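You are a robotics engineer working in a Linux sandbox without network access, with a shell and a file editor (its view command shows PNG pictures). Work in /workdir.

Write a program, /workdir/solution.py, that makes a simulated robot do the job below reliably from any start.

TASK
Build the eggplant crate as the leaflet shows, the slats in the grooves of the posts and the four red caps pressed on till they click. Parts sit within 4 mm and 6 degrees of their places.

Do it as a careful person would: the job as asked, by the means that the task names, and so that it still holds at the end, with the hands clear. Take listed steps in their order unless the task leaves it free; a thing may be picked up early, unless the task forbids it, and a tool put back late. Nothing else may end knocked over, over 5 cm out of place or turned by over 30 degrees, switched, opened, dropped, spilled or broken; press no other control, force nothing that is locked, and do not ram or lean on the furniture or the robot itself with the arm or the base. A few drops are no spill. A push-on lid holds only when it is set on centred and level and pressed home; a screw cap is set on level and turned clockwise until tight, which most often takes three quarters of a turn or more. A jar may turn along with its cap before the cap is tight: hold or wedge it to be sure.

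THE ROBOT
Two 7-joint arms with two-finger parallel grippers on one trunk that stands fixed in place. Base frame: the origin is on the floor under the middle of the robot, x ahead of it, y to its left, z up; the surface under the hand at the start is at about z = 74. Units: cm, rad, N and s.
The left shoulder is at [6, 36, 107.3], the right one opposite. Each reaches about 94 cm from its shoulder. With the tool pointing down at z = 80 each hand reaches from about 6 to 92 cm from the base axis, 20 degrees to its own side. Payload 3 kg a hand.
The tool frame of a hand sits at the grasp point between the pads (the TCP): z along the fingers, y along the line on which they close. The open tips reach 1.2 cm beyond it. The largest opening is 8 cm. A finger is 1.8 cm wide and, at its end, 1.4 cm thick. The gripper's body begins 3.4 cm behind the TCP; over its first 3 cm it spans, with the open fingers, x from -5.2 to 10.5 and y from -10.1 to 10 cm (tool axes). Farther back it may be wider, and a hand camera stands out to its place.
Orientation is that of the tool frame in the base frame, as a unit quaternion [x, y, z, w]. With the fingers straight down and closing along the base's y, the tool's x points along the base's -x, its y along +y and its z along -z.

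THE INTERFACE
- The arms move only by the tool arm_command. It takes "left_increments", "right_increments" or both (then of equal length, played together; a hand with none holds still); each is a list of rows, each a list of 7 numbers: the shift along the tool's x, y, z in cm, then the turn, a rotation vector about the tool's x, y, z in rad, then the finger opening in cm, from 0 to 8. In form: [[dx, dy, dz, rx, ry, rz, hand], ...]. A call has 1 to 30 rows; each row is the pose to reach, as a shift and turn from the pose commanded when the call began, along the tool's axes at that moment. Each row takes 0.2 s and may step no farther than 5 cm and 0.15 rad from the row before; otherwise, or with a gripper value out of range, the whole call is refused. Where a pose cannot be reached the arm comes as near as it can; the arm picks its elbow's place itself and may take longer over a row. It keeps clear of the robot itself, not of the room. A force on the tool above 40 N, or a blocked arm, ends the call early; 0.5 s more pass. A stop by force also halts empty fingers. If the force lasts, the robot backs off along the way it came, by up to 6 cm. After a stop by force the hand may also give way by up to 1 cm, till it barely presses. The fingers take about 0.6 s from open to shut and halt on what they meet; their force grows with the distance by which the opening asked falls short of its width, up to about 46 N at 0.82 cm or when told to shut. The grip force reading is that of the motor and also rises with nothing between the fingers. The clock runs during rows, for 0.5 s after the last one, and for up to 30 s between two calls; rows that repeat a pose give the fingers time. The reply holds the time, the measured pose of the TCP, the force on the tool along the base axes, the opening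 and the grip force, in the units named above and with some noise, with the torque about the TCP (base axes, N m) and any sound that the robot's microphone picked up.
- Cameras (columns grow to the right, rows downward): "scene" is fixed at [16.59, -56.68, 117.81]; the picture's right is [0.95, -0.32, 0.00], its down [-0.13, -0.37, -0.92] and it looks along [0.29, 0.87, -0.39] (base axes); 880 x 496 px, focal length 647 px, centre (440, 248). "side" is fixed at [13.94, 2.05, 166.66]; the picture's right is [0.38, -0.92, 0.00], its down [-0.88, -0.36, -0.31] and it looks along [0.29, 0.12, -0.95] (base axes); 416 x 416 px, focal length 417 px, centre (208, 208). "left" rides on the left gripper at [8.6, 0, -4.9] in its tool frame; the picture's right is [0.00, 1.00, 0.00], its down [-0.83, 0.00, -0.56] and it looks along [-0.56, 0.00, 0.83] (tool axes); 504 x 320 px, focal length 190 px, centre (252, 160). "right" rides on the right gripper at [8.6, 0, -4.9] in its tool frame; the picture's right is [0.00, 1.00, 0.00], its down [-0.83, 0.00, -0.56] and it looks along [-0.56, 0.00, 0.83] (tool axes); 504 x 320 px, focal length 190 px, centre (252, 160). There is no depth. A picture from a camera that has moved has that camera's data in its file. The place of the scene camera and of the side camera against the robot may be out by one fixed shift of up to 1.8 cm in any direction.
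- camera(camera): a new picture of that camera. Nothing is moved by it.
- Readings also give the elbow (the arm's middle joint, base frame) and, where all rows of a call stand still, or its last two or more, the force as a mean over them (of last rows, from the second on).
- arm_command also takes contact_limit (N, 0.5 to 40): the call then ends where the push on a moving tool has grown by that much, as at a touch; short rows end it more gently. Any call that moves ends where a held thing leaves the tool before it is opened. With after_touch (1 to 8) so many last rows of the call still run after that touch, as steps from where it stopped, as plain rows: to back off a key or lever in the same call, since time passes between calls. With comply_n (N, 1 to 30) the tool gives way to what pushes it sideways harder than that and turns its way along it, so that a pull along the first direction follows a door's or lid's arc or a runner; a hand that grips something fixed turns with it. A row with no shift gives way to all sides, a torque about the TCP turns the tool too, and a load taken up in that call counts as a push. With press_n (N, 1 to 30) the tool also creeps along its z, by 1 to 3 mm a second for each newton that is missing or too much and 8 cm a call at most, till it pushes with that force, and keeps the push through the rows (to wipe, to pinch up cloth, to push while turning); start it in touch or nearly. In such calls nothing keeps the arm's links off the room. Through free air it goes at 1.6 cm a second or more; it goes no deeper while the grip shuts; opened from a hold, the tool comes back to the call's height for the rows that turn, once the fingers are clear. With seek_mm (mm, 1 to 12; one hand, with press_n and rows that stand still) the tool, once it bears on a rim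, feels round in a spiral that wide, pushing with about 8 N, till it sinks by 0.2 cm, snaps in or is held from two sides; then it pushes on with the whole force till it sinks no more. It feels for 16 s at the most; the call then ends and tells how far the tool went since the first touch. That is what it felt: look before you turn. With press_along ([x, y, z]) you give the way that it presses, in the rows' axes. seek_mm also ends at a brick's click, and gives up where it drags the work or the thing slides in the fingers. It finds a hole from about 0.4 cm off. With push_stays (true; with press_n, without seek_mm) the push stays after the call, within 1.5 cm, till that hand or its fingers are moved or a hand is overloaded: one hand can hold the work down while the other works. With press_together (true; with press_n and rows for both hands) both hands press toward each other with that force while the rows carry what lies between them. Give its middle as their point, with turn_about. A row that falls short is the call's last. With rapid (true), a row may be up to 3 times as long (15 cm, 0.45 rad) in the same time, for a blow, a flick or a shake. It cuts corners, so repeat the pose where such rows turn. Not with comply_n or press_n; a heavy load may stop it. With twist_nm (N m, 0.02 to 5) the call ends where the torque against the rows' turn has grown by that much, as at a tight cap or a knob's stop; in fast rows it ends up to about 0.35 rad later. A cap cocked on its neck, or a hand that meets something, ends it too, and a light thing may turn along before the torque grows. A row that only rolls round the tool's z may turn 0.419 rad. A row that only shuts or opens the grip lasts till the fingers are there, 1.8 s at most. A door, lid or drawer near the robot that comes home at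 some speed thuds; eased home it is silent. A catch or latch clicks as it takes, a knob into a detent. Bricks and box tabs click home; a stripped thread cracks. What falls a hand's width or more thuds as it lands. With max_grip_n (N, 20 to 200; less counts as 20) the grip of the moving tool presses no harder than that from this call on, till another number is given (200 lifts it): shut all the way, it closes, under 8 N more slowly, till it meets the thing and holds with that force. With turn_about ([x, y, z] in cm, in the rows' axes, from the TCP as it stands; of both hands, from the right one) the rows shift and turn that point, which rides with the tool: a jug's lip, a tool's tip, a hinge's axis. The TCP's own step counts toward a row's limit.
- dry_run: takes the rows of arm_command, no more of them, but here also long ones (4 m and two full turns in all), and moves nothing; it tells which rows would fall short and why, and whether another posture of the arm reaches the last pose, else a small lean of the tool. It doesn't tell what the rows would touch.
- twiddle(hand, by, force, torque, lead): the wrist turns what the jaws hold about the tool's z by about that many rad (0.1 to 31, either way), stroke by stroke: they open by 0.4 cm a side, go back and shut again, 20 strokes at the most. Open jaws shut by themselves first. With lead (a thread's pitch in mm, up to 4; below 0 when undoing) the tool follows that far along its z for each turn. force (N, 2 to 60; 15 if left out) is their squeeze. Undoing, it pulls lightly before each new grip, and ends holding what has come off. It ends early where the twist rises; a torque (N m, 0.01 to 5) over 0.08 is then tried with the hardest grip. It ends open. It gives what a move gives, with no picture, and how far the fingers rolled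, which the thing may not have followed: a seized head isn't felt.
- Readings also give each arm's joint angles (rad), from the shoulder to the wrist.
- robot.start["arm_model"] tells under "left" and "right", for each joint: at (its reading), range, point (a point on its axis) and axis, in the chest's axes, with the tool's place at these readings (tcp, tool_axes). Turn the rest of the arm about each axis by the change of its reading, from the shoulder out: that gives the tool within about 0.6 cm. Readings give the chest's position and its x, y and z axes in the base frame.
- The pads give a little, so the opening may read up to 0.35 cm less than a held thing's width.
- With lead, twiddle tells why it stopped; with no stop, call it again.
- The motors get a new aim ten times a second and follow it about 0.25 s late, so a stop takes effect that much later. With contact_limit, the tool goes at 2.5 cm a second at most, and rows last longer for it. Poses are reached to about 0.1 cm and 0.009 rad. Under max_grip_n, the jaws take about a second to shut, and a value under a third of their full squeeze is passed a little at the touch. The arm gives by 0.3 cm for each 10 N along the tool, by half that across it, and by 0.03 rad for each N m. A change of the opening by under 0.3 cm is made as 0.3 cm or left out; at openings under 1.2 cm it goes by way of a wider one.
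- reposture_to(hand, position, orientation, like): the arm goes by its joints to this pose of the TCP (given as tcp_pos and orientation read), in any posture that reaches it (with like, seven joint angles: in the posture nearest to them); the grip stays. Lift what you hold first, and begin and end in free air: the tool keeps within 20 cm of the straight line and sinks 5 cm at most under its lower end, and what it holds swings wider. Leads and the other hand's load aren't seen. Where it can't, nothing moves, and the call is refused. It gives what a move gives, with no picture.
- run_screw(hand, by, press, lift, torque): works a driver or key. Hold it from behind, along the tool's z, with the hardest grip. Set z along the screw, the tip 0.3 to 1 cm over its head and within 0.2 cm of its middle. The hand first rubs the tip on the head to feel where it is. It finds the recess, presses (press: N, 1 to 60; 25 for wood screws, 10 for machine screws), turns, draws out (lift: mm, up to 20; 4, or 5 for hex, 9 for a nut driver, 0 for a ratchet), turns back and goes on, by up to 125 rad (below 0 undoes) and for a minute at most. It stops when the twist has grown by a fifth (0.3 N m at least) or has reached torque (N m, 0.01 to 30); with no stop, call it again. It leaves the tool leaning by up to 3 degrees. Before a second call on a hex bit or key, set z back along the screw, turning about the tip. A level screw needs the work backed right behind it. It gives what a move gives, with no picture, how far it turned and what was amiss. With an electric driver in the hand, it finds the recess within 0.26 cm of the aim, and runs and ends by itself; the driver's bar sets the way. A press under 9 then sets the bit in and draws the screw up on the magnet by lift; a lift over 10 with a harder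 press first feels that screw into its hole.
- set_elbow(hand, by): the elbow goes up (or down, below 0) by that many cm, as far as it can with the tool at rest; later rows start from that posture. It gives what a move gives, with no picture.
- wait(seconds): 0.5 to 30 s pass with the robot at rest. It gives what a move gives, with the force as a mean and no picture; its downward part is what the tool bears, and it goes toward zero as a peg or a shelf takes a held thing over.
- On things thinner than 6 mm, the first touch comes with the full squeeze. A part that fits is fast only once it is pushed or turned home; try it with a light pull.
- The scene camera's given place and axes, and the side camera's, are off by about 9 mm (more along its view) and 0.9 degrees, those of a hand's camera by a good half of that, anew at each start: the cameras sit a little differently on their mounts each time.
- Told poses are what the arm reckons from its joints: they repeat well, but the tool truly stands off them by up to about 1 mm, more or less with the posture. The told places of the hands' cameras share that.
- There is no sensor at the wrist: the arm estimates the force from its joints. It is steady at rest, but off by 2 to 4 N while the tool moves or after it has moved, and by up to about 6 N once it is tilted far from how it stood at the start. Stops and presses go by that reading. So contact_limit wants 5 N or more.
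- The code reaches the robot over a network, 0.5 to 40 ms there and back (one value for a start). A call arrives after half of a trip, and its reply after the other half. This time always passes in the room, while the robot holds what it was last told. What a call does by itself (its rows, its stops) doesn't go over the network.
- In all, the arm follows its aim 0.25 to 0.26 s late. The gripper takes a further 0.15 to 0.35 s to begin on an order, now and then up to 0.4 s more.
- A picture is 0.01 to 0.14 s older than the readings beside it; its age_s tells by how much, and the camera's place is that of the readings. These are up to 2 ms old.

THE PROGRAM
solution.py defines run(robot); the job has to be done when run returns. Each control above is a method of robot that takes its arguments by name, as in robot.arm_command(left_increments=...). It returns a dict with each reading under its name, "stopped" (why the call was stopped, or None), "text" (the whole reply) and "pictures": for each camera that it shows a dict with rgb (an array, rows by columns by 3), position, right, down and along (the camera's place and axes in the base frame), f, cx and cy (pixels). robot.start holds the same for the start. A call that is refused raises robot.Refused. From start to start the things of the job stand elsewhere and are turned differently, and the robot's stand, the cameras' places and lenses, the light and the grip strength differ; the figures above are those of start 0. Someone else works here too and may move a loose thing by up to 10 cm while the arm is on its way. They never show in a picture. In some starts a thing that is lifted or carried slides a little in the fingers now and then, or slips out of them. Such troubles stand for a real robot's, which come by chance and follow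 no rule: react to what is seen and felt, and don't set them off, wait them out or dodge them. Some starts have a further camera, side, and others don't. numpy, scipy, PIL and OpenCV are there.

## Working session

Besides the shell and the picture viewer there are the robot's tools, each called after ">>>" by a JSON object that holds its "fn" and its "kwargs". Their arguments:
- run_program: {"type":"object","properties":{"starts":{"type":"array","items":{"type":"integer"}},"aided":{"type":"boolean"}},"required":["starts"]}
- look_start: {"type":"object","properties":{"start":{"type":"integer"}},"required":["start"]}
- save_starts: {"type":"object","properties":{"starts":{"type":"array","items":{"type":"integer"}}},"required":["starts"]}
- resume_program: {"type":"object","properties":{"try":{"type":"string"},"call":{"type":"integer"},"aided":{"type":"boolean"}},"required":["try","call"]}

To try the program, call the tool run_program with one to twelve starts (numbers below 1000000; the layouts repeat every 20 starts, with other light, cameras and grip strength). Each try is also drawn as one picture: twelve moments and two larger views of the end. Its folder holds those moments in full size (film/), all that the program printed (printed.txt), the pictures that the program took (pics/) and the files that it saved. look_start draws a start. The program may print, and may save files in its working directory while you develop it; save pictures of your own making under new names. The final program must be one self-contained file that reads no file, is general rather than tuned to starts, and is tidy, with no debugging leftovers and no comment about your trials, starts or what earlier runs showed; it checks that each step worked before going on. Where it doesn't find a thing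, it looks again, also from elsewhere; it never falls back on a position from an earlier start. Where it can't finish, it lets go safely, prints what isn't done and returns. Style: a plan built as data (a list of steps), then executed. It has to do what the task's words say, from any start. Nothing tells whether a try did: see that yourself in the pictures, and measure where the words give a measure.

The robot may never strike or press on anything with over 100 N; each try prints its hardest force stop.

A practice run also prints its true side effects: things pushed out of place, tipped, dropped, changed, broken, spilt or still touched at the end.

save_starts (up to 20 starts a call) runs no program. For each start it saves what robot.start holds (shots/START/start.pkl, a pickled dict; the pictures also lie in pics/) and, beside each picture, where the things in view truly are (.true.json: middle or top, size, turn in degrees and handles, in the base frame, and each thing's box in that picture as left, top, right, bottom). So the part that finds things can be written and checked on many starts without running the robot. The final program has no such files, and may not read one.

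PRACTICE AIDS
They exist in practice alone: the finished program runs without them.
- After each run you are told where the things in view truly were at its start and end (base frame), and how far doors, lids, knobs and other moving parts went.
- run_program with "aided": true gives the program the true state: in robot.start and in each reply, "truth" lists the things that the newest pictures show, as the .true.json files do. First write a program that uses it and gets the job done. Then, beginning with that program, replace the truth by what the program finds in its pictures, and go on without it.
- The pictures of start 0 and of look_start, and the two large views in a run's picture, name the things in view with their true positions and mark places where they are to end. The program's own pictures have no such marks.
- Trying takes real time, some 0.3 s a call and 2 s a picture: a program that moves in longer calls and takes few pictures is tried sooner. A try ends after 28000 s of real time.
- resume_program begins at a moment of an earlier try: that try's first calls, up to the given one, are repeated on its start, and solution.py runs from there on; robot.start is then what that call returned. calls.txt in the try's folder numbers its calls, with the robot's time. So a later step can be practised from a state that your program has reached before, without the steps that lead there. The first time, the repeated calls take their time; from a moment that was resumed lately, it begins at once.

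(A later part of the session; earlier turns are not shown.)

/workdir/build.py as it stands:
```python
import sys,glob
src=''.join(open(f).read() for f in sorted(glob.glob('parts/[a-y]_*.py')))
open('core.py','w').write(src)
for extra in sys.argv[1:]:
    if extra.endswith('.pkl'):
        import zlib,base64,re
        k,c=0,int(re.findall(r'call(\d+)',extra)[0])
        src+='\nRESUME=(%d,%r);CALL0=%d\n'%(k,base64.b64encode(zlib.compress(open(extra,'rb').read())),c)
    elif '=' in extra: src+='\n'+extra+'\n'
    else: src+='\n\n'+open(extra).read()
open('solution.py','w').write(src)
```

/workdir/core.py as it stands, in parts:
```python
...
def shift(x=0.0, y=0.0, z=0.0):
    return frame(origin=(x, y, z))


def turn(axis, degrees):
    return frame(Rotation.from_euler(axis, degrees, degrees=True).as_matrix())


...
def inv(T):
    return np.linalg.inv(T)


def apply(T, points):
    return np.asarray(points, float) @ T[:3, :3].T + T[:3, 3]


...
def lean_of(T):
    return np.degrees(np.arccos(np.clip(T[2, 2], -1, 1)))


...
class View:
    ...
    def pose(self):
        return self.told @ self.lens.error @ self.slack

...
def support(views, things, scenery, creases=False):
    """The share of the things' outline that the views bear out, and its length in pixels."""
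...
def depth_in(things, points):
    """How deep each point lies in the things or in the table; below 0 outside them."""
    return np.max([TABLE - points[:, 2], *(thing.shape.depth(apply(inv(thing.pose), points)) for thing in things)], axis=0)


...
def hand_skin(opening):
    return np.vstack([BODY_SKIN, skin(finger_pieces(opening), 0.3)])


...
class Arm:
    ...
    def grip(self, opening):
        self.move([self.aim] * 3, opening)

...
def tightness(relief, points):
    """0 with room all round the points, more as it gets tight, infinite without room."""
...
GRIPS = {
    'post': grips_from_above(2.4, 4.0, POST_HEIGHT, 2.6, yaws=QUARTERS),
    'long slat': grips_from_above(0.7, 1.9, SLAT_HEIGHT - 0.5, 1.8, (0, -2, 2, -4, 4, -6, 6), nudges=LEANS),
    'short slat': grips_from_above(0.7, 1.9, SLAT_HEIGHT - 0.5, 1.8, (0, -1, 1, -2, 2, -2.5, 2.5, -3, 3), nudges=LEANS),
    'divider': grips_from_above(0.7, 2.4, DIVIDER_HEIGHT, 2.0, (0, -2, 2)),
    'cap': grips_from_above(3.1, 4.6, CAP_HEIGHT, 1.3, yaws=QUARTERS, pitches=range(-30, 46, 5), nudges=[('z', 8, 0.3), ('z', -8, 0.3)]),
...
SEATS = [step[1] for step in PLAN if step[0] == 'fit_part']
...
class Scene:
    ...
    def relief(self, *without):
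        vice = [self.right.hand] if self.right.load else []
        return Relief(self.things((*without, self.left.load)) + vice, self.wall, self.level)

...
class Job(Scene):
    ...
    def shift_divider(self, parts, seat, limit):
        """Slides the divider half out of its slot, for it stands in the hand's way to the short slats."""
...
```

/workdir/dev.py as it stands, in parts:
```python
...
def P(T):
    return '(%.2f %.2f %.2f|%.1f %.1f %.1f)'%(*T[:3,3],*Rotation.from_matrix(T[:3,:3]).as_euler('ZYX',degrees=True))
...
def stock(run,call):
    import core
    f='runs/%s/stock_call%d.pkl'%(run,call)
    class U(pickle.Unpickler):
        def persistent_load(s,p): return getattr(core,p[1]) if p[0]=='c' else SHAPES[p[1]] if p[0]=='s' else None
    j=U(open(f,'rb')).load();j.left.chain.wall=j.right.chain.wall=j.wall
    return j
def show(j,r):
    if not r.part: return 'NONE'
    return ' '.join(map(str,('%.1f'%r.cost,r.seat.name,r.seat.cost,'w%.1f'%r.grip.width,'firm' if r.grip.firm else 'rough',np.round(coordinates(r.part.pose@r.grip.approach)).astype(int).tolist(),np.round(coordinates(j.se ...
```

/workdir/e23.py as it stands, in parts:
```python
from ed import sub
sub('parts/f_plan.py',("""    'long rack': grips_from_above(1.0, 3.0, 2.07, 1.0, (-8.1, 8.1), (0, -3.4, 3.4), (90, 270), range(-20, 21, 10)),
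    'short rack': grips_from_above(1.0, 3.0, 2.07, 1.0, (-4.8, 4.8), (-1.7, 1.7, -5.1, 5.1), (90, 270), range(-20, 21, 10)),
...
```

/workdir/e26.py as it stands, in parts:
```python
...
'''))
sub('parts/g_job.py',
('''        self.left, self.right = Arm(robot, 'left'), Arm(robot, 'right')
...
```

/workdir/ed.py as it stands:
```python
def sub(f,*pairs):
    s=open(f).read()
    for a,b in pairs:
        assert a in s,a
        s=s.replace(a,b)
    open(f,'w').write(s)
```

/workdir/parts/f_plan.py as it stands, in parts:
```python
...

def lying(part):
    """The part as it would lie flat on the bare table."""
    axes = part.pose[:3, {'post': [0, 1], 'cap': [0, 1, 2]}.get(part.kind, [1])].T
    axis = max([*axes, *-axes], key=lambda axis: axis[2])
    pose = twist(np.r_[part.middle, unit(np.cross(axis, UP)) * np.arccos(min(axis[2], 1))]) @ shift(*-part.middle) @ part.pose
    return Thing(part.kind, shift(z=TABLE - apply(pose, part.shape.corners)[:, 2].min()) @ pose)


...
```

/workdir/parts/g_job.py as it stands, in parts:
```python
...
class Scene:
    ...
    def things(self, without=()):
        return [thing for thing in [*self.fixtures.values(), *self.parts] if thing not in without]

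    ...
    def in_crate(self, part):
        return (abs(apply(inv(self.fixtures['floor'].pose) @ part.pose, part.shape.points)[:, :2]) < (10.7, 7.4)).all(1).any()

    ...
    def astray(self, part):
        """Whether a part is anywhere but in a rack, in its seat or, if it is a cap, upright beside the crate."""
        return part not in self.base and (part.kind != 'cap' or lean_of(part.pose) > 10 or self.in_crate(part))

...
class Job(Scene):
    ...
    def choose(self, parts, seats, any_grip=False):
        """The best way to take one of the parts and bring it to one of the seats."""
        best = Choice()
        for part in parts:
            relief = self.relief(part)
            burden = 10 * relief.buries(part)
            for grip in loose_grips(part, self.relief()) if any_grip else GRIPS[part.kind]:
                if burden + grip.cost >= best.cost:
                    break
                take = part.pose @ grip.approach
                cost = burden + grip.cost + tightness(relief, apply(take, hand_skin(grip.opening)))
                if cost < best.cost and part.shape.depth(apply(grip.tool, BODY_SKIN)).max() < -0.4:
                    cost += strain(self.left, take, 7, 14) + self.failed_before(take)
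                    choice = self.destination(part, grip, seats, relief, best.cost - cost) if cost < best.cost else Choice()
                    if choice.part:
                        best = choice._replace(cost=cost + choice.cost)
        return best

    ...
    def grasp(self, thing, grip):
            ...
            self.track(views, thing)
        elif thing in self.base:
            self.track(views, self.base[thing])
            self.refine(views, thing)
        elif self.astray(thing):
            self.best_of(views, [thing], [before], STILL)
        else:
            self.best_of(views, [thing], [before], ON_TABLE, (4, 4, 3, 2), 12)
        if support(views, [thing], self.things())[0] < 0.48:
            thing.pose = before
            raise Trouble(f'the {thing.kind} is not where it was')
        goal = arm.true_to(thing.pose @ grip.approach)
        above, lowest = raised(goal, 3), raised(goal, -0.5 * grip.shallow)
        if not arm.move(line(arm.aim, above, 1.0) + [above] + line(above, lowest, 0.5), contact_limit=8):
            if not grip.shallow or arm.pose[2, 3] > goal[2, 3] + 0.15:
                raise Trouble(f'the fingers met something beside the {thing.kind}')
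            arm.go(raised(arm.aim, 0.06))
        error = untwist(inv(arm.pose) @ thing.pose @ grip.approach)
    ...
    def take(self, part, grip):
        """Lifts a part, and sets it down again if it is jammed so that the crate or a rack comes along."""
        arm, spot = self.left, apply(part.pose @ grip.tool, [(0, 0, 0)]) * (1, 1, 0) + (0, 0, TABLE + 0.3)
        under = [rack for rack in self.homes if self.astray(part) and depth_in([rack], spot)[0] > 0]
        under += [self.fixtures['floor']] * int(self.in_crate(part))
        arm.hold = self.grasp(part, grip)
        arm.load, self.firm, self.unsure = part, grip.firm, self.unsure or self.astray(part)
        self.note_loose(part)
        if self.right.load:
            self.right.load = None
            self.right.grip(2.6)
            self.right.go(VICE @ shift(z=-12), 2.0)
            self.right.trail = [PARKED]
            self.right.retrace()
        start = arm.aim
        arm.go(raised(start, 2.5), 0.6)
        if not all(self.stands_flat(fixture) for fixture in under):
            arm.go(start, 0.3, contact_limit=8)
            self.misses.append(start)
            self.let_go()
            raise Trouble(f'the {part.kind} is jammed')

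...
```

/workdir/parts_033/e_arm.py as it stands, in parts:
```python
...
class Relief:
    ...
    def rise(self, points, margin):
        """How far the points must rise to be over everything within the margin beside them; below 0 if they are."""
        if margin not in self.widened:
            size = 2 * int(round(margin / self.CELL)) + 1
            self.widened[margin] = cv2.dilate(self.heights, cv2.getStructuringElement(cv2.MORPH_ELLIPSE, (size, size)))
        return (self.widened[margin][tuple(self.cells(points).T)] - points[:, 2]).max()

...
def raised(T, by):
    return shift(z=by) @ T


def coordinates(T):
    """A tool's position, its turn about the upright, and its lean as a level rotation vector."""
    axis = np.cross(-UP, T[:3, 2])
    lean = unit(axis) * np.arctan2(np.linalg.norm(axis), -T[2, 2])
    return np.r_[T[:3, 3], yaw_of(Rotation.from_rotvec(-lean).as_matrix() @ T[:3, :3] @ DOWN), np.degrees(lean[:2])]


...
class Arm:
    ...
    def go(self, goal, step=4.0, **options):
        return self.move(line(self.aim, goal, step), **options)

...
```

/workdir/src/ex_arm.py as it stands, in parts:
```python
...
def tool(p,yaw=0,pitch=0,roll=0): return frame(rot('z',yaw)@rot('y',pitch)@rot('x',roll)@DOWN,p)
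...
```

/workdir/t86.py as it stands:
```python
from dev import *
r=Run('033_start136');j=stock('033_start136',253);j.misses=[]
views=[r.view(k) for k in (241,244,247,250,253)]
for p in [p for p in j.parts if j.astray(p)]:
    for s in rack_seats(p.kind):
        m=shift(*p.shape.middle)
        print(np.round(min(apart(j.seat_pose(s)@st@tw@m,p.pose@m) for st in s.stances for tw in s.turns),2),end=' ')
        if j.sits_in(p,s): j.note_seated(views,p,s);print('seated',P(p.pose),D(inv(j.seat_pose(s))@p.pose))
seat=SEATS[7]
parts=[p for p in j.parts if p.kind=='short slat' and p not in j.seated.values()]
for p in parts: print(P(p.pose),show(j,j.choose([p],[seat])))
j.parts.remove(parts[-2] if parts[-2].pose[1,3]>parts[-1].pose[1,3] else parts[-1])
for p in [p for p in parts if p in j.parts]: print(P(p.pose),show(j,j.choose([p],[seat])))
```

```bash
cd /workdir && cat > /tmp/e2.py <<'E'
import sys;sys.path.insert(0,'/workdir')
from ed import sub
sub('parts/g_job.py',
('''                take = part.pose @ grip.approach
                cost = burden + grip.cost + tightness(relief, apply(take, hand_skin(grip.opening)))
''','''                take = part.pose @ grip.approach
                jams = part in self.base and lean_of(take @ inv(grip.tool)) > 7.5
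                cost = np.inf if jams else burden + grip.cost + tightness(relief, apply(take, hand_skin(grip.opening)))
'''),
('''        if support(views, [thing], self.things())[0] < 0.48:
            thing.pose = before''','''        if thing is not self.right.load and support(views, [thing], self.things())[0] < 0.48:
            thing.pose = before'''),
('''        under = [rack for rack in self.homes if self.astray(part) and depth_in([rack], spot)[0] > 0]
        under += [self.fixtures['floor']] * int(self.in_crate(part))
''','''        under = [rack for rack in self.homes if (self.astray(part) or lean_of(part.pose) > 7.5) and depth_in([rack], spot)[0] > 0]
        under = [] if self.right.load else under + [self.fixtures['floor']] * int(self.in_crate(part))
'''))
E
python /tmp/e2.py 2>&1 | tail -5; python build.py; python t86.py 2>&1 | tail -5; cat > t87.py <<'E'
from dev import *
j=stock('034_start136',[int(f.split('call')[-1][:-4]) for f in sorted(glob.glob('runs/034_start136/stock_call*'),key=len)][0]);j.misses=[]
parts=[p for p in j.parts if p.kind=='short slat' and p not in j.seated.values()]
for seat in (SEATS[7],SEATS[10],SEATS[11]):
    for p in parts: print(P(p.pose),show(j,j.choose([p],[seat])))
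    c=j.choose(parts,[seat])
    if not c.part: break
    parts.remove(c.part);j.parts.remove(c.part);print()
E
python t87.py 2>&1 | tail -12
```

```text
[  3.51 179.93] [  6.91 179.93] (63.33 -7.34 74.77|33.4 0.0 -0.4) NONE
(59.62 -1.70 74.85|33.2 0.0 -11.1) NONE
(61.49 -4.53 74.85|33.3 0.1 -11.0) NONE
(63.33 -7.34 74.77|33.4 0.0 -0.4) NONE
(61.49 -4.53 74.85|33.3 0.1 -11.0) NONE
(63.36 -7.35 74.77|33.4 0.0 -0.4) NONE
(59.60 -1.70 74.84|33.3 0.0 -10.9) NONE
(61.50 -4.55 74.85|33.3 0.0 -11.1) NONE
```

```bash
cd /workdir && cat >> t87.py <<'E'
print('no divider')
j=stock('034_start136',[int(f.split('call')[-1][:-4]) for f in sorted(glob.glob('runs/034_start136/stock_call*'),key=len)][0]);j.misses=[]
parts=[p for p in j.parts if p.kind=='short slat' and p not in j.seated.values()]
j.parts=[p for p in j.parts if p.kind!='divider']
for p in parts: print(P(p.pose),show(j,j.choose([p],[SEATS[7]])))
p=parts[1];rel=j.relief(p)
for g in GRIPS['short slat']:
    if abs(g.tool[0,3]+2)<0.4 and g.cost<2 and abs(g.tool[0,2])<0.1:
        take=p.pose@g.approach;pts=apply(take,hand_skin(g.opening));print(np.round(coordinates(take),1),g.opening,[round(rel.rise(pts,m),2) for m in (0.875,0.5,0.25,0.125,0)])
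E
python t87.py 2>&1 | tail -14; sed -n 1,75p parts/e_arm.py
```

```text
[ 57.6  -2.3  78.2  32.8 -11.9  -1.8] 1.9 [np.float64(1.35), np.float64(1.28), np.float64(-1.41), np.float64(-1.79), np.float64(-1.87)]
[  57.6   -2.3   78.2 -146.3   -6.4  -10.2] 1.9 [np.float64(1.36), np.float64(1.29), np.float64(-1.44), np.float64(-1.82), np.float64(-1.87)]
[57.6 -2.3 78.1 33.3 -9.2 -6. ] 1.9 [np.float64(1.36), np.float64(1.29), np.float64(-1.4), np.float64(-1.87), np.float64(-1.87)]
[  57.6   -2.3   78.1 -146.7   -9.2   -6. ] 1.9 [np.float64(1.36), np.float64(1.28), np.float64(-1.4), np.float64(-1.7), np.float64(-1.87)]
[ 57.6  -2.3  78.2  33.7  -6.4 -10.2] 1.9 [np.float64(1.36), np.float64(1.29), np.float64(-1.62), np.float64(-1.87), np.float64(-1.87)]
[  57.6   -2.3   78.2 -147.2  -11.9   -1.8] 1.9 [np.float64(1.35), np.float64(1.28), np.float64(-0.91), np.float64(-0.91), np.float64(-0.91)]
[57.7 -2.5 78.2 33.  -7.7  1. ] 2.2 [np.float64(1.55), np.float64(1.51), np.float64(1.46), np.float64(1.43), np.float64(1.4)]
[ 57.4  -2.   78.1  32.6 -16.1  -4.5] 2.2 [np.float64(1.74), np.float64(1.06), np.float64(-1.32), np.float64(-1.58), np.float64(-1.58)]
[  57.7   -2.5   78.2 -146.5   -2.2   -7.4] 2.2 [np.float64(1.56), np.float64(1.5), np.float64(1.46), np.float64(1.42), np.float64(1.38)]
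[  57.4   -2.    78.1 -146.   -10.5  -12.9] 2.2 [np.float64(1.17), np.float64(1.06), np.float64(-1.58), np.float64(-1.58), np.float64(-1.58)]
[57.7 -2.5 78.1 33.3 -5.  -3.2] 2.2 [np.float64(1.56), np.float64(1.51), np.float64(1.47), np.float64(1.43), np.float64(1.41)]
[ 57.4  -2.   78.   33.3 -13.3  -8.7] 2.2 [np.float64(1.18), np.float64(1.07), np.float64(-1.58), np.float64(-1.58), np.float64(-1.58)]
[  57.7   -2.5   78.1 -146.7   -5.    -3.2] 2.2 [np.float64(1.56), np.float64(1.51), np.float64(1.46), np.float64(1.43), np.float64(1.41)]
[  57.4   -2.    78.  -146.7  -13.3   -8.7] 2.2 [np.float64(1.19), np.float64(1.06), np.float64(-0.82), np.float64(-0.82), np.float64(-0.82)]


# ------------------------------------------------------------------ room to move

def skin(pieces, spacing):
    """Points all over the surface of convex pieces."""
    points = []
    for piece in pieces:
        for a, b, c in piece[ConvexHull(piece).simplices]:
            n = int(np.linalg.norm([b - a, c - a, c - b], axis=1).max() / spacing * 1.5) + 1
            u, v = np.array([(i, j) for i in range(n + 1) for j in range(n + 1 - i)]).T / n
            points.append(a + np.outer(u, b - a) + np.outer(v, c - a))
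    points = np.vstack(points)
    return np.vstack([*pieces, points[np.unique(np.round(points / spacing), axis=0, return_index=True)[1]]])


BODY_SKIN = np.vstack([skin(HAND_BODY[:4], 0.5), skin(HAND_BODY[4:], 1.2)])


@lru_cache(maxsize=None)
def hand_skin(opening):
    return np.vstack([BODY_SKIN, skin(finger_pieces(opening), 0.3)])


class Relief:
    """The heights of the table and of what stands on it, and the wall beside it."""
    CELL, ORIGIN, SIZE = 0.125, np.array([5.0, -55.0]), (880, 1080)

    def __init__(self, things, wall, level=TABLE):
        self.wall, self.widened = wall, {}
        self.heights = np.full(self.SIZE, level, np.float32)
        for thing in things:
            for piece, planes in zip(thing.shape.pieces, thing.shape.faces):
                self.add(apply(thing.pose, piece), planes @ inv(thing.pose))

    def cells(self, points):
        return np.clip(np.round((points[:, :2] - self.ORIGIN) / self.CELL).astype(int), 0, np.subtract(self.SIZE, 1))

    def add(self, corners, planes):
        cells = self.cells(corners)
        low, high = cells.min(0), cells.max(0) + 1
        inside = np.zeros(high - low, np.uint8)
        cv2.fillConvexPoly(inside, cv2.convexHull((cells - low)[:, ::-1].astype(np.int32)), 1)
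        x, y = (self.ORIGIN[k] + self.CELL * np.arange(low[k], high[k]) for k in (0, 1))
        top = np.full(inside.shape, corners[:, 2].max())
        for a, b, c, d in planes[planes[:, 2] > 0.1]:
            top = np.minimum(top, (self.CELL * (c < 0.45) - d - a * x[:, None] - b * y) / c)
        patch = self.heights[low[0]:high[0], low[1]:high[1]]
        np.maximum(patch, top * inside, out=patch, casting='unsafe')

    def rise(self, points, margin):
        """How far the points must rise to be over everything within the margin beside them; below 0 if they are."""
        if margin not in self.widened:
            size = 2 * int(round(margin / self.CELL)) + 1
            self.widened[margin] = cv2.dilate(self.heights, cv2.getStructuringElement(cv2.MORPH_ELLIPSE, (size, size)))
        return (self.widened[margin][tuple(self.cells(points).T)] - points[:, 2]).max()

    def buries(self, thing):
        """Whether something lies on top of the thing."""
        own = cv2.erode(Relief([thing], self.wall).heights, np.ones((3, 3)))
        return ((own > TABLE) & (self.heights > own + 0.3)).sum() > 30

    def free_spots(self, radius, edge, count=3):
        """Places on the table with this much room, far from all that is tall, where the left hand works with ease."""
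        low, tall = (distance_transform_edt(self.heights[::4, ::4] < TABLE + z) * 4 * self.CELL for z in (0.1, 4))
        grid = self.ORIGIN + 4 * self.CELL * np.moveaxis(np.indices(low.shape), 0, -1)
        to_wall = self.wall[2] - grid @ self.wall[:2]
        room = np.minimum.reduce([low, to_wall, WORK_WIDTH - to_wall, grid[..., 0] - edge])
        merit = np.minimum(room - radius, 3) + np.minimum(np.minimum(tall, to_wall), 13)
        merit -= 0.5 * np.maximum(abs(np.linalg.norm(grid - (6, 36), axis=2) - 52) - 14, 0) + 100 * (room < radius)
        for _ in range(count):
            spot = grid[np.unravel_index(merit.argmax(), merit.shape)]
            if merit.max() > -10:
                yield spot
            merit[np.linalg.norm(grid - spot, axis=2) < 6] = -100
```

```bash
cd /workdir && cat > /tmp/e3.py <<'E'
import sys;sys.path.insert(0,'/workdir')
from ed import sub
sub('parts/f_plan.py',
('''def lying(part):''','''def righted(pose, most=7):
    """The pose of a slat that has tipped in its slot, turned back so far that it can't jam there."""
    roll = np.degrees(np.arcsin(pose[2, 1]))
    return pose @ shift(z=0.9) @ turn('x', np.clip(roll, -most, most) - roll) @ shift(z=-0.9)


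def lying(part):'''))
sub('parts/g_job.py',
('''                jams = part in self.base and lean_of(take @ inv(grip.tool)) > 7.5
                cost = np.inf if jams else burden + grip.cost + tightness(relief, apply(take, hand_skin(grip.opening)))
''','''                cost, held = burden + grip.cost + tightness(relief, apply(take, hand_skin(grip.opening))), take @ inv(grip.tool)
                if part in self.base and lean_of(held) > 7.5:
                    cost += tightness(relief, apply(righted(held) @ grip.tool, hand_skin(grip.width))) / 3 if lean_of(held) < 13 else np.inf
'''),
('''        under = [rack for rack in self.homes if (self.astray(part) or lean_of(part.pose) > 7.5) and depth_in([rack], spot)[0] > 0]
''','''        tipped = part in self.base and lean_of(part.pose) > 7.5
        under = [rack for rack in self.homes if (tipped or self.astray(part)) and depth_in([rack], spot)[0] > 0]
'''),
('''        start = arm.aim
        arm.go(raised(start, 2.5), 0.6)
''','''        if tipped:
            arm.go(righted(arm.aim @ arm.hold) @ inv(arm.hold), 0.2)
        start = arm.aim
        arm.go(raised(start, 2.5), 0.6)
'''))
E
python /tmp/e3.py 2>&1 | tail -5; python build.py; python t86.py 2>&1 | tail -5; sed -i '/^print(.no divider/,$d' t87.py; python t87.py 2>&1 | tail; sed -n 175,418p parts/e_arm.py
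```

```text
[  3.51 179.93] [  6.91 179.93] (63.33 -7.34 74.77|33.4 0.0 -0.4) NONE
(59.62 -1.70 74.85|33.2 0.0 -11.1) 5.0 ('short slat', 1, 0) 0.0 w0.7 firm [58, -2, 78, 33, -12, -2] [61, 28, 79, 1, 0, 5]
(61.49 -4.53 74.85|33.3 0.1 -11.0) NONE
(63.33 -7.34 74.77|33.4 0.0 -0.4) NONE
(61.49 -4.53 74.85|33.3 0.1 -11.0) NONE
(63.36 -7.35 74.77|33.4 0.0 -0.4) NONE
(59.60 -1.70 74.84|33.3 0.0 -10.9) 4.9 ('short slat', 1, 0) 0.0 w0.7 firm [58, -2, 78, 33, -12, -2] [61, 28, 79, 1, 0, 5]
(61.50 -4.55 74.85|33.3 0.0 -11.1) NONE

(63.36 -7.35 74.77|33.4 0.0 -0.4) NONE
(61.50 -4.55 74.85|33.3 0.0 -11.1) NONE
        """1 or more in an easy posture, 0 near a joint's end, with the wrist straight, or without room for the elbow."""
        return min((np.minimum(joints - self.low, self.high - joints).min() - 0.04) / 0.2, (joints[3] - 0.55) / 0.2,
                   (abs(joints[5]) - 0.08) / 0.2, self.elbow_room(joints))

    def least_comfort(self, joints, poses):
        """The least comfort on the way through the poses, not counting the way out of an awkward start."""
        start, least = self.comfort(joints), 1.0
        for T, now in zip(poses, map(self.comfort, self.postures(joints, poses))):
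            start = max(start, min(now, 1.0))
            least = min(least, now if now < start - 0.1 or T is poses[-1] else 1.0)
            if least < 0:
                break
        return least

    def swings(self, joints):
        """Ways to swing the elbow with the tool at rest, as lists of postures, the shortest first."""
        yield []
        (tool, start, slopes), least, ways = self.stand(joints), min(self.elbow_room(joints), 0.2), []
        for way in np.outer(SIGNS, np.linalg.svd(slopes)[2][-1]):
            now, mark, postures = joints, start, []
            for _ in range(26):
                now = self.reach(now + 0.15 * way, tool)
                _, elbow, slopes = self.stand(now)
                free = np.linalg.svd(slopes)[2][-1]
                way = free * np.sign(free @ way)
                if (np.clip(now, self.low, self.high) != now).any() or self.elbow_room(now) < least or len(postures) > 7:
                    break
                if np.linalg.norm(elbow - mark) > 3.5:
                    mark, postures = elbow, postures + [now]
                    ways += [postures] * (len(postures) in (1, 2, 4, 6, 8))
        yield from sorted(ways, key=len)


Route = namedtuple('Route', 'lift swing poses')


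class Arm:
    UPPER_ARM, FOREARM, WRIST_DROP, WRIST_OFFSET = 32.66, 39.28, 20.7, 8.8

    def __init__(self, robot, side, wall):
        self.robot, self.side, self.sign = robot, side, 1 if side == 'left' else -1
        self.chain, self.lens = Chain(robot.start, side, wall), Lens()
        self.load, self.hold, self.other = None, np.eye(4), None
        self.read(robot.start)
        self.aim, self.opening, self.heard = self.pose, min(self.width, 8.0), ''
        self.trail, self.came_from = [], self.pose

    def read(self, reply):
        self.reply, self.width = reply, reply[self.side + '_grip_width']
        self.elbow, self.joints = np.array(reply[self.side + '_elbow']), np.array(reply[self.side + '_joint angles'])
        self.pose = frame(Rotation.from_quat(reply[self.side + '_orientation']).as_matrix(), reply[self.side + '_tcp_pos'])
        self.carry()
        if self.load and ('left the tool' in reply['text'] or self.width < 0.3):
            lost, self.load, self.aim = self.load, None, self.pose
            raise Trouble(f'the {lost.kind} slipped out of the fingers')

    def carry(self):
        if self.load:
            self.load.pose = self.pose @ self.hold

    @property
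    def hand(self):
        return Thing('hand', self.pose, hand_shape(round(self.width, 1)))

    @property
    def clicked(self):
        return 'snap' in self.heard or 'click' in self.heard

    @property
    def downward(self):
        return (-self.aim[2, :3]).tolist()

    def look(self):
        view = View(self.robot.camera(camera=self.side)['pictures'][self.side], self.lens, self.width, self.other.hand)
        self.pose = view.tool
        self.carry()
        return view

    def ease(self, T):
        """A quick guess at how well the arm gets to this pose with its elbow up: 1 with ease, 0 at its limit."""
        z = T[:3, 2]
        hub = T[:3, 3] - self.WRIST_DROP * z - self.chain.points[0]
        forearm = hub * (1, 1, 0)
        for _ in range(3):
            outward = unit(forearm - (forearm @ z) * z)
            wrist = hub - self.WRIST_OFFSET * outward
            reach, way = np.linalg.norm(wrist), unit(wrist)
            dip = np.arccos(np.clip((reach ** 2 + self.FOREARM ** 2 - self.UPPER_ARM ** 2) / (2 * reach * self.FOREARM), -1, 1)) + 0.21
            forearm = way * np.cos(dip) - unit(UP - way[2] * way) * np.sin(dip)
        low, high = self.chain.low[6], self.chain.high[6]
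        roll = self.sign * np.arctan2(-outward @ T[:3, 1], -outward @ T[:3, 0])
        spare = (high - low) / 2 - abs((roll - (low + high) / 2 + np.pi) % (2 * np.pi) - np.pi)
        return min((reach - 22.0) / 4, (70.5 - reach) / 4, (np.arccos(forearm @ z) - 0.2) / 0.3, (spare - 0.2) / 0.5, 1.0)

    def rows(self, poses):
        return {self.side + '_increments': [[*map(float, untwist(inv(self.aim) @ T)), float(self.opening)] for T in poses]}

    def allows(self, poses):
        """Whether the robot itself sees nothing against these poses."""
        return 'every row is in reach' in self.robot.dry_run(**self.rows(poses[::-1 - len(poses) // 30][::-1]))['text']

    def move(self, poses, opening=None, **options):
        """Goes through the poses. False if the arm stopped short."""
        self.opening, self.heard = self.opening if opening is None else opening, ''
        poses = list(poses) + [poses[-1]] * 2
        while poses:
            count = 28 if len(poses) > 30 else 30
            wanted, poses = poses[:count], poses[count:]
            batch = self.chain.clear_of_wall(self.joints, wanted) or [self.aim]
            self.read(self.robot.arm_command(**self.rows(batch), **options))
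            self.trail += [self.aim] + batch[:np.argmin([sum(apart(T, self.pose)) for T in batch])]
            self.heard += ' '.join(text for text in self.reply['text'].splitlines() if text.startswith('heard'))
            distance, angle = apart(batch[-1], self.pose)
            short = self.reply['stopped'] or 'out of reach' in self.reply['text'] or len(batch) < len(wanted)
            self.aim = self.pose if short or (not poses and (distance > 0.3 or angle > 1.0)) else batch[-1]
            if short:
                return False
        return True

    def go(self, goal, step=4.0, **options):
        return self.move(line(self.aim, goal, step), **options)

    def retrace(self):
        """Goes back, with open fingers, to where its trail began, unless it holds something."""
        if self.load:
            return
        stops = [self.aim] + self.trail[::-1]
        poses = [T for a, b in zip(stops, stops[1:]) if sum(apart(a, b)) > 0.01 for T in line(a, b, 4.5)]
        arrived = not poses or self.move(poses, 8)
        self.trail = [] if arrived else stops[:np.argmin([sum(apart(T, self.pose)) for T in stops]):-1]
        if not arrived:
            raise Trouble(f'the {self.side} hand stopped on its way back')

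    def swing(self, tool, postures):
        """Swings the elbow through the postures, as far as the robot will, with the tool at rest."""
        position, orientation = tool[:3, 3].tolist(), Rotation.from_matrix(tool[:3, :3]).as_quat().tolist()
        with suppress(self.robot.Refused):
            for joints in postures:
                self.read(self.robot.reposture_to(hand=self.side, position=position, orientation=orientation, like=joints.tolist()))
                self.aim = self.pose
                if self.reply['stopped']:
                    raise Trouble(f'the {self.side} elbow stopped on its way')

    def unwind(self):
        """Swings the upper arm upright, and takes the twist out of it."""
        erect = min(([self.joints, *swing][-1] for swing in self.chain.swings(self.joints)), key=lambda joints: abs(joints[1]))
        *_, usual = self.chain.postures(np.r_[erect[0] + erect[2], 0, 0, erect[3:]], [self.aim] * 4)
        self.swing(self.aim, [usual] if erect is self.joints else [erect, usual])

    def true_to(self, goal):
        """The pose to ask for so that the tool, lagging as it does now, ends at the goal."""
        return goal @ inv(self.pose) @ self.aim

    def grip(self, opening):
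        self.move([self.aim] * 3, opening)

    def outline(self, opening):
        """Points on the hand and on its load, which may slide down a little, in the tool frame."""
        if self.load:
            load = apply(self.hold, self.load.shape.points)
            return np.vstack([hand_skin(round(self.width, 1)), load, load + (0, 0, 0.9)])
        return hand_skin(round(max(opening, self.width), 1))

    def gap_to_other(self, poses, opening):
        """How near this hand comes to the other hand, or to its forearm, at these poses."""
        other, points = self.other, self.outline(opening)[::7]
        points = np.vstack([apply(T, points) for T in poses])
        hand = cKDTree(apply(other.pose, other.outline(other.width)[::3])).query(points, distance_upper_bound=6)[0]
        forearm = cKDTree(np.linspace(apply(other.pose, (0, 0, -self.WRIST_DROP)), other.elbow, 20)).query(points)[0]
        return min(hand.min(), forearm.min() - 9)

    def paths(self, goal, ways):
        """Coordinates from here to the goal by each of the ways (lists of x, y), turning early or late and either way round."""
        a, b = coordinates(self.aim), coordinates(goal)
        angle = wrap(b[3] - a[3])
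        for stops, (begin, end), by in itertools.product(ways, ((0, 1), (0.3, 1), (0, 0.6), (0.45, 0.55)), (angle, angle - 360 * np.sign(angle))):
            if self.chain.low[6] - 1.5 < self.joints[6] + self.sign * np.radians(by) < self.chain.high[6] + 1.5:
                corners = np.array([a[:2], *stops, b[:2]])
                along = np.r_[0, np.cumsum(np.linalg.norm(np.diff(corners, axis=0), axis=1) + 1e-3)]
                marks = np.union1d(along / along[-1], (begin, end))
                places = [np.interp(marks * along[-1], along, column) for column in corners.T] + [a[2] + marks * (b[2] - a[2])]
                turns = a[3:] + np.outer(ramp(marks, begin, end), np.r_[by, b[4:] - a[4:]])
                yield spaced(np.c_[np.transpose(places), turns], 1.5)

    def route(self, goal, relief, opening, may_swing=True, ways=(), onward=0.0, berth=None):
        """A route to the goal, just over everything, from which the arm can go onward down; berth: room to leave the other hand."""
        points, step = self.outline(opening), 2.0 if self.load else 3.5
        gap = min(1.0, *(relief.wall_gap(apply(T, points)) - 0.1 for T in (self.aim, goal)))
        best = (0.0, None)
        for path in self.paths(goal, [*ways, [], [(48, 20 * self.sign)]]):
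            outlines = [apply(pose_at(c), points) for c in path]
            if min(relief.wall_gap(outline) for outline in outlines) < gap:
                continue
            path[:, 2] = arch([c[2] + max(relief.rise(outline, 1.5) + 1.5, 0) for c, outline in zip(path, outlines)])
            top, *poses = (pose_at(c) for c in spaced(path, step))
            lift = line(self.aim, top, step) + [top]
            poses += [poses[-1]] + line(poses[-1], goal, step)
            if berth and self.gap_to_other([raised(T, height) for T in poses for height in (0, 5)], opening) < berth:
                break
            if len(self.chain.clear_of_wall(self.joints, lift)) < len(lift):
                lift, poses = [self.aim], lift + poses
            *_, joints = self.chain.postures(self.joints, lift)
            for swing in self.chain.swings(joints) if may_swing else [[]]:
                comfort = self.chain.least_comfort([joints, *swing][-1], poses + line(goal, raised(goal, -onward)))
                if comfort > best[0] and (swing or self.allows(lift + poses)):
                    best = comfort + 0.15, Route(lift, swing, poses)
                if best[0] > 0.75:
                    break
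            if best[0] > 0.4:
                break
        return best[1]

    def follow(self, poses, opening):
        """Goes through the poses, and a little way back if it is stopped."""
        if not self.move(poses, opening):
            self.go(poses[max(np.argmin([sum(apart(T, self.pose)) for T in poses]) - 3, 0)], 2.0)
            raise Trouble(f'the {self.side} hand stopped on its way')

    def get_to(self, goal, relief, opening=None, **wishes):
        """Goes to the goal if there is a route. After a swing of the elbow it plans anew from the posture that it truly has."""
        opening = self.opening if opening is None else opening
        route = self.route(goal, relief, opening, **wishes)
        for _ in range(2):
            if route and route.swing:
                self.follow(route.lift, opening)
                self.swing(route.lift[-1], route.swing)
                route = self.route(goal, relief, opening, False, **wishes) or self.route(goal, relief, opening, **wishes)
        if route is None or route.swing:
            return False
        self.came_from = route.lift[-1]
        self.follow(route.lift + route.poses, opening)
        return True

    def travel(self, goal, relief, opening=None, **wishes):
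        """Goes to the goal. If it finds no way, or the upper arm is twisted, it first unwinds that at a pose in the open."""
        if (self.load or abs(self.joints[2]) < 1.3) and self.get_to(goal, relief, opening, **wishes):
            return
        clearing = tool_pose(53, 18 * self.sign, 104, -45 * self.sign, 10)
        back = raised(self.came_from, max(relief.rise(apply(self.came_from, self.outline(8)), 1.5) + 1.5, 0))
        cleared = self.get_to(clearing, relief, opening) or (self.get_to(back, relief, opening) and self.get_to(clearing, relief, opening))
        if cleared or (not self.load and abs(self.joints[1]) < 0.2):
            self.unwind()
        if not self.get_to(goal, relief, opening, **wishes):
            raise Trouble(f'the {self.side} hand has no free way')
```

```bash
cd /workdir && cat >> t87.py <<'E'
class Stop(Exception): pass
def grasp(thing,grip): print('grasp',thing.kind,np.round(coordinates(thing.pose@grip.approach),1)); raise Stop
j.grasp=grasp
rack=j.fixtures['short rack'];div=[p for p in j.parts if p.kind=='divider'][0];start=div.pose
for x in (-4.6,4.6):
    div.pose=start@shift(x)
    print(x,[show(j,j.choose([p],[SEATS[10]])) for p in parts])
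div.pose=start
try: print(j.shift_divider(parts,SEATS[10],np.inf))
except Stop: pass
E
python t87.py 2>&1 | tail -5
```

```text
(63.36 -7.35 74.77|33.4 0.0 -0.4) NONE
(61.50 -4.55 74.85|33.3 0.0 -11.1) NONE
-4.6 ["3.1 ('short slat', -1, 1) 0.0 w0.7 firm [66, -6, 78, 33, -6, 8] [67, 10, 84, 1, 0, 10]", "3.7 ('short slat', -1, 1) 0.0 w0.7 firm [63, -3, 78, 32, -19, 18] [66, 10, 84, 1, -1, 25]"]
4.6 ["3.1 ('short slat', -1, 1) 0.0 w0.7 firm [62, -8, 78, -147, 13, -21] [66, 10, 84, 1, -1, 25]", "2.9 ('short slat', -1, 1) 0.0 w0.7 firm [59, -5, 78, -144, 5, -27] [66, 10, 84, 1, -1, 25]"]
grasp divider [  65.2  -10.2   82.4 -146.8    8.2  -12.4]
```

```bash
cd /workdir && python build.py hooks.py runs/033_start136/$(ls runs/033_start136 | grep 'state.*call195') 2>&1 | tail -3; ls runs/033_start136 | grep 'state.*call195'
```

```text
state_08_call195.pkl
```

>>> {"fn": "resume_program", "kwargs": {"try": "033_start136", "call": 195, "aided": true}}

```text
start 136: the program ran to its end; ended at 1025 s after 330 calls; force stops 0; side effects: none; picture: runs/035_start136/film.png
truly, at the start (base frame, cm): crate floor middle [63.3, 18.9, 75.6], turned -89.0 degrees; corner post middle [51.5, 28.8, 80.1], turned -90.0 degrees; corner post middle [51.5, 23.4, 80.1], turned 0.0 degrees; corner post middle [51.5, 18.0, 80.1], turned -90.0 degrees; corner post middle [51.5, 12.6, 80.1], turned -180.0 degrees; long slat middle [64.5, 50.6, 77.0], turned 16.0 degrees; short slat middle [57.6, 1.2, 77.0], turned 34.0 degrees; long slat middle [65.5, 47.4, 77.0], turned 16.0 degrees; short slat middle [59.5, -1.6, 77.0], turned 34.0 degrees; long slat middle [66.4, 44.1, 77.0], turned 16.0 degrees; short slat middle [61.3, -4.4, 77.0], turned 34.0 degrees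; long slat middle [67.4, 40.8, 77.0], turned 16.0 degrees; short slat middle [63.2, -7.3, 77.0], turned 34.0 degrees; divider middle [65.1, -10.1, 78.9], turned 34.0 degrees; corner cap middle [50.2, 46.6, 74.8], turned 43.0 degrees; corner cap middle [45.1, 6.9, 74.8], turned 51.0 degrees
truly, at the end (base frame, cm): crate floor middle [63.6, 18.8, 75.6], turned -89.0 degrees; corner post middle [57.3, 28.3, 80.0], turned -87.0 degrees; corner post middle [57.6, 9.2, 80.0], turned 1.0 degrees; corner post middle [69.8, 28.4, 80.0], turned -179.0 degrees; corner post middle [70.0, 9.4, 80.0], turned 91.0 degrees; long slat middle [57.4, 18.7, 82.4], turned -89.0 degrees; short slat middle [63.8, 9.4, 78.0], turned 1.0 degrees; long slat middle [69.9, 18.9, 82.4], turned -89.0 degrees; short slat middle [63.6, 28.4, 78.0], turned 1.0 degrees; long slat middle [57.5, 18.7, 78.0], turned -89.0 degrees; short slat middle [63.6, 28.3, 82.4], turned 1.0 degrees; long slat middle [69.9, 18.9, 78.0], turned -89.0 degrees; short slat middle [63.8, 9.4, 82.4], turned 1.0 degrees; divider middle [63.7, 18.9, 79.9], turned 1.0 degrees; corner cap middle [69.8, 28.4, 85.6], turned 1.0 degrees; corner cap middle [57.3, 28.3, 85.6], turned 93.0 degrees
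Mishap: the short slat is not where it was
time 728
```

```bash
cd /workdir && cp -r parts parts_035 && python build.py && grep -c -E 'truth|pickle|log.txt' solution.py
```

```text
0
```

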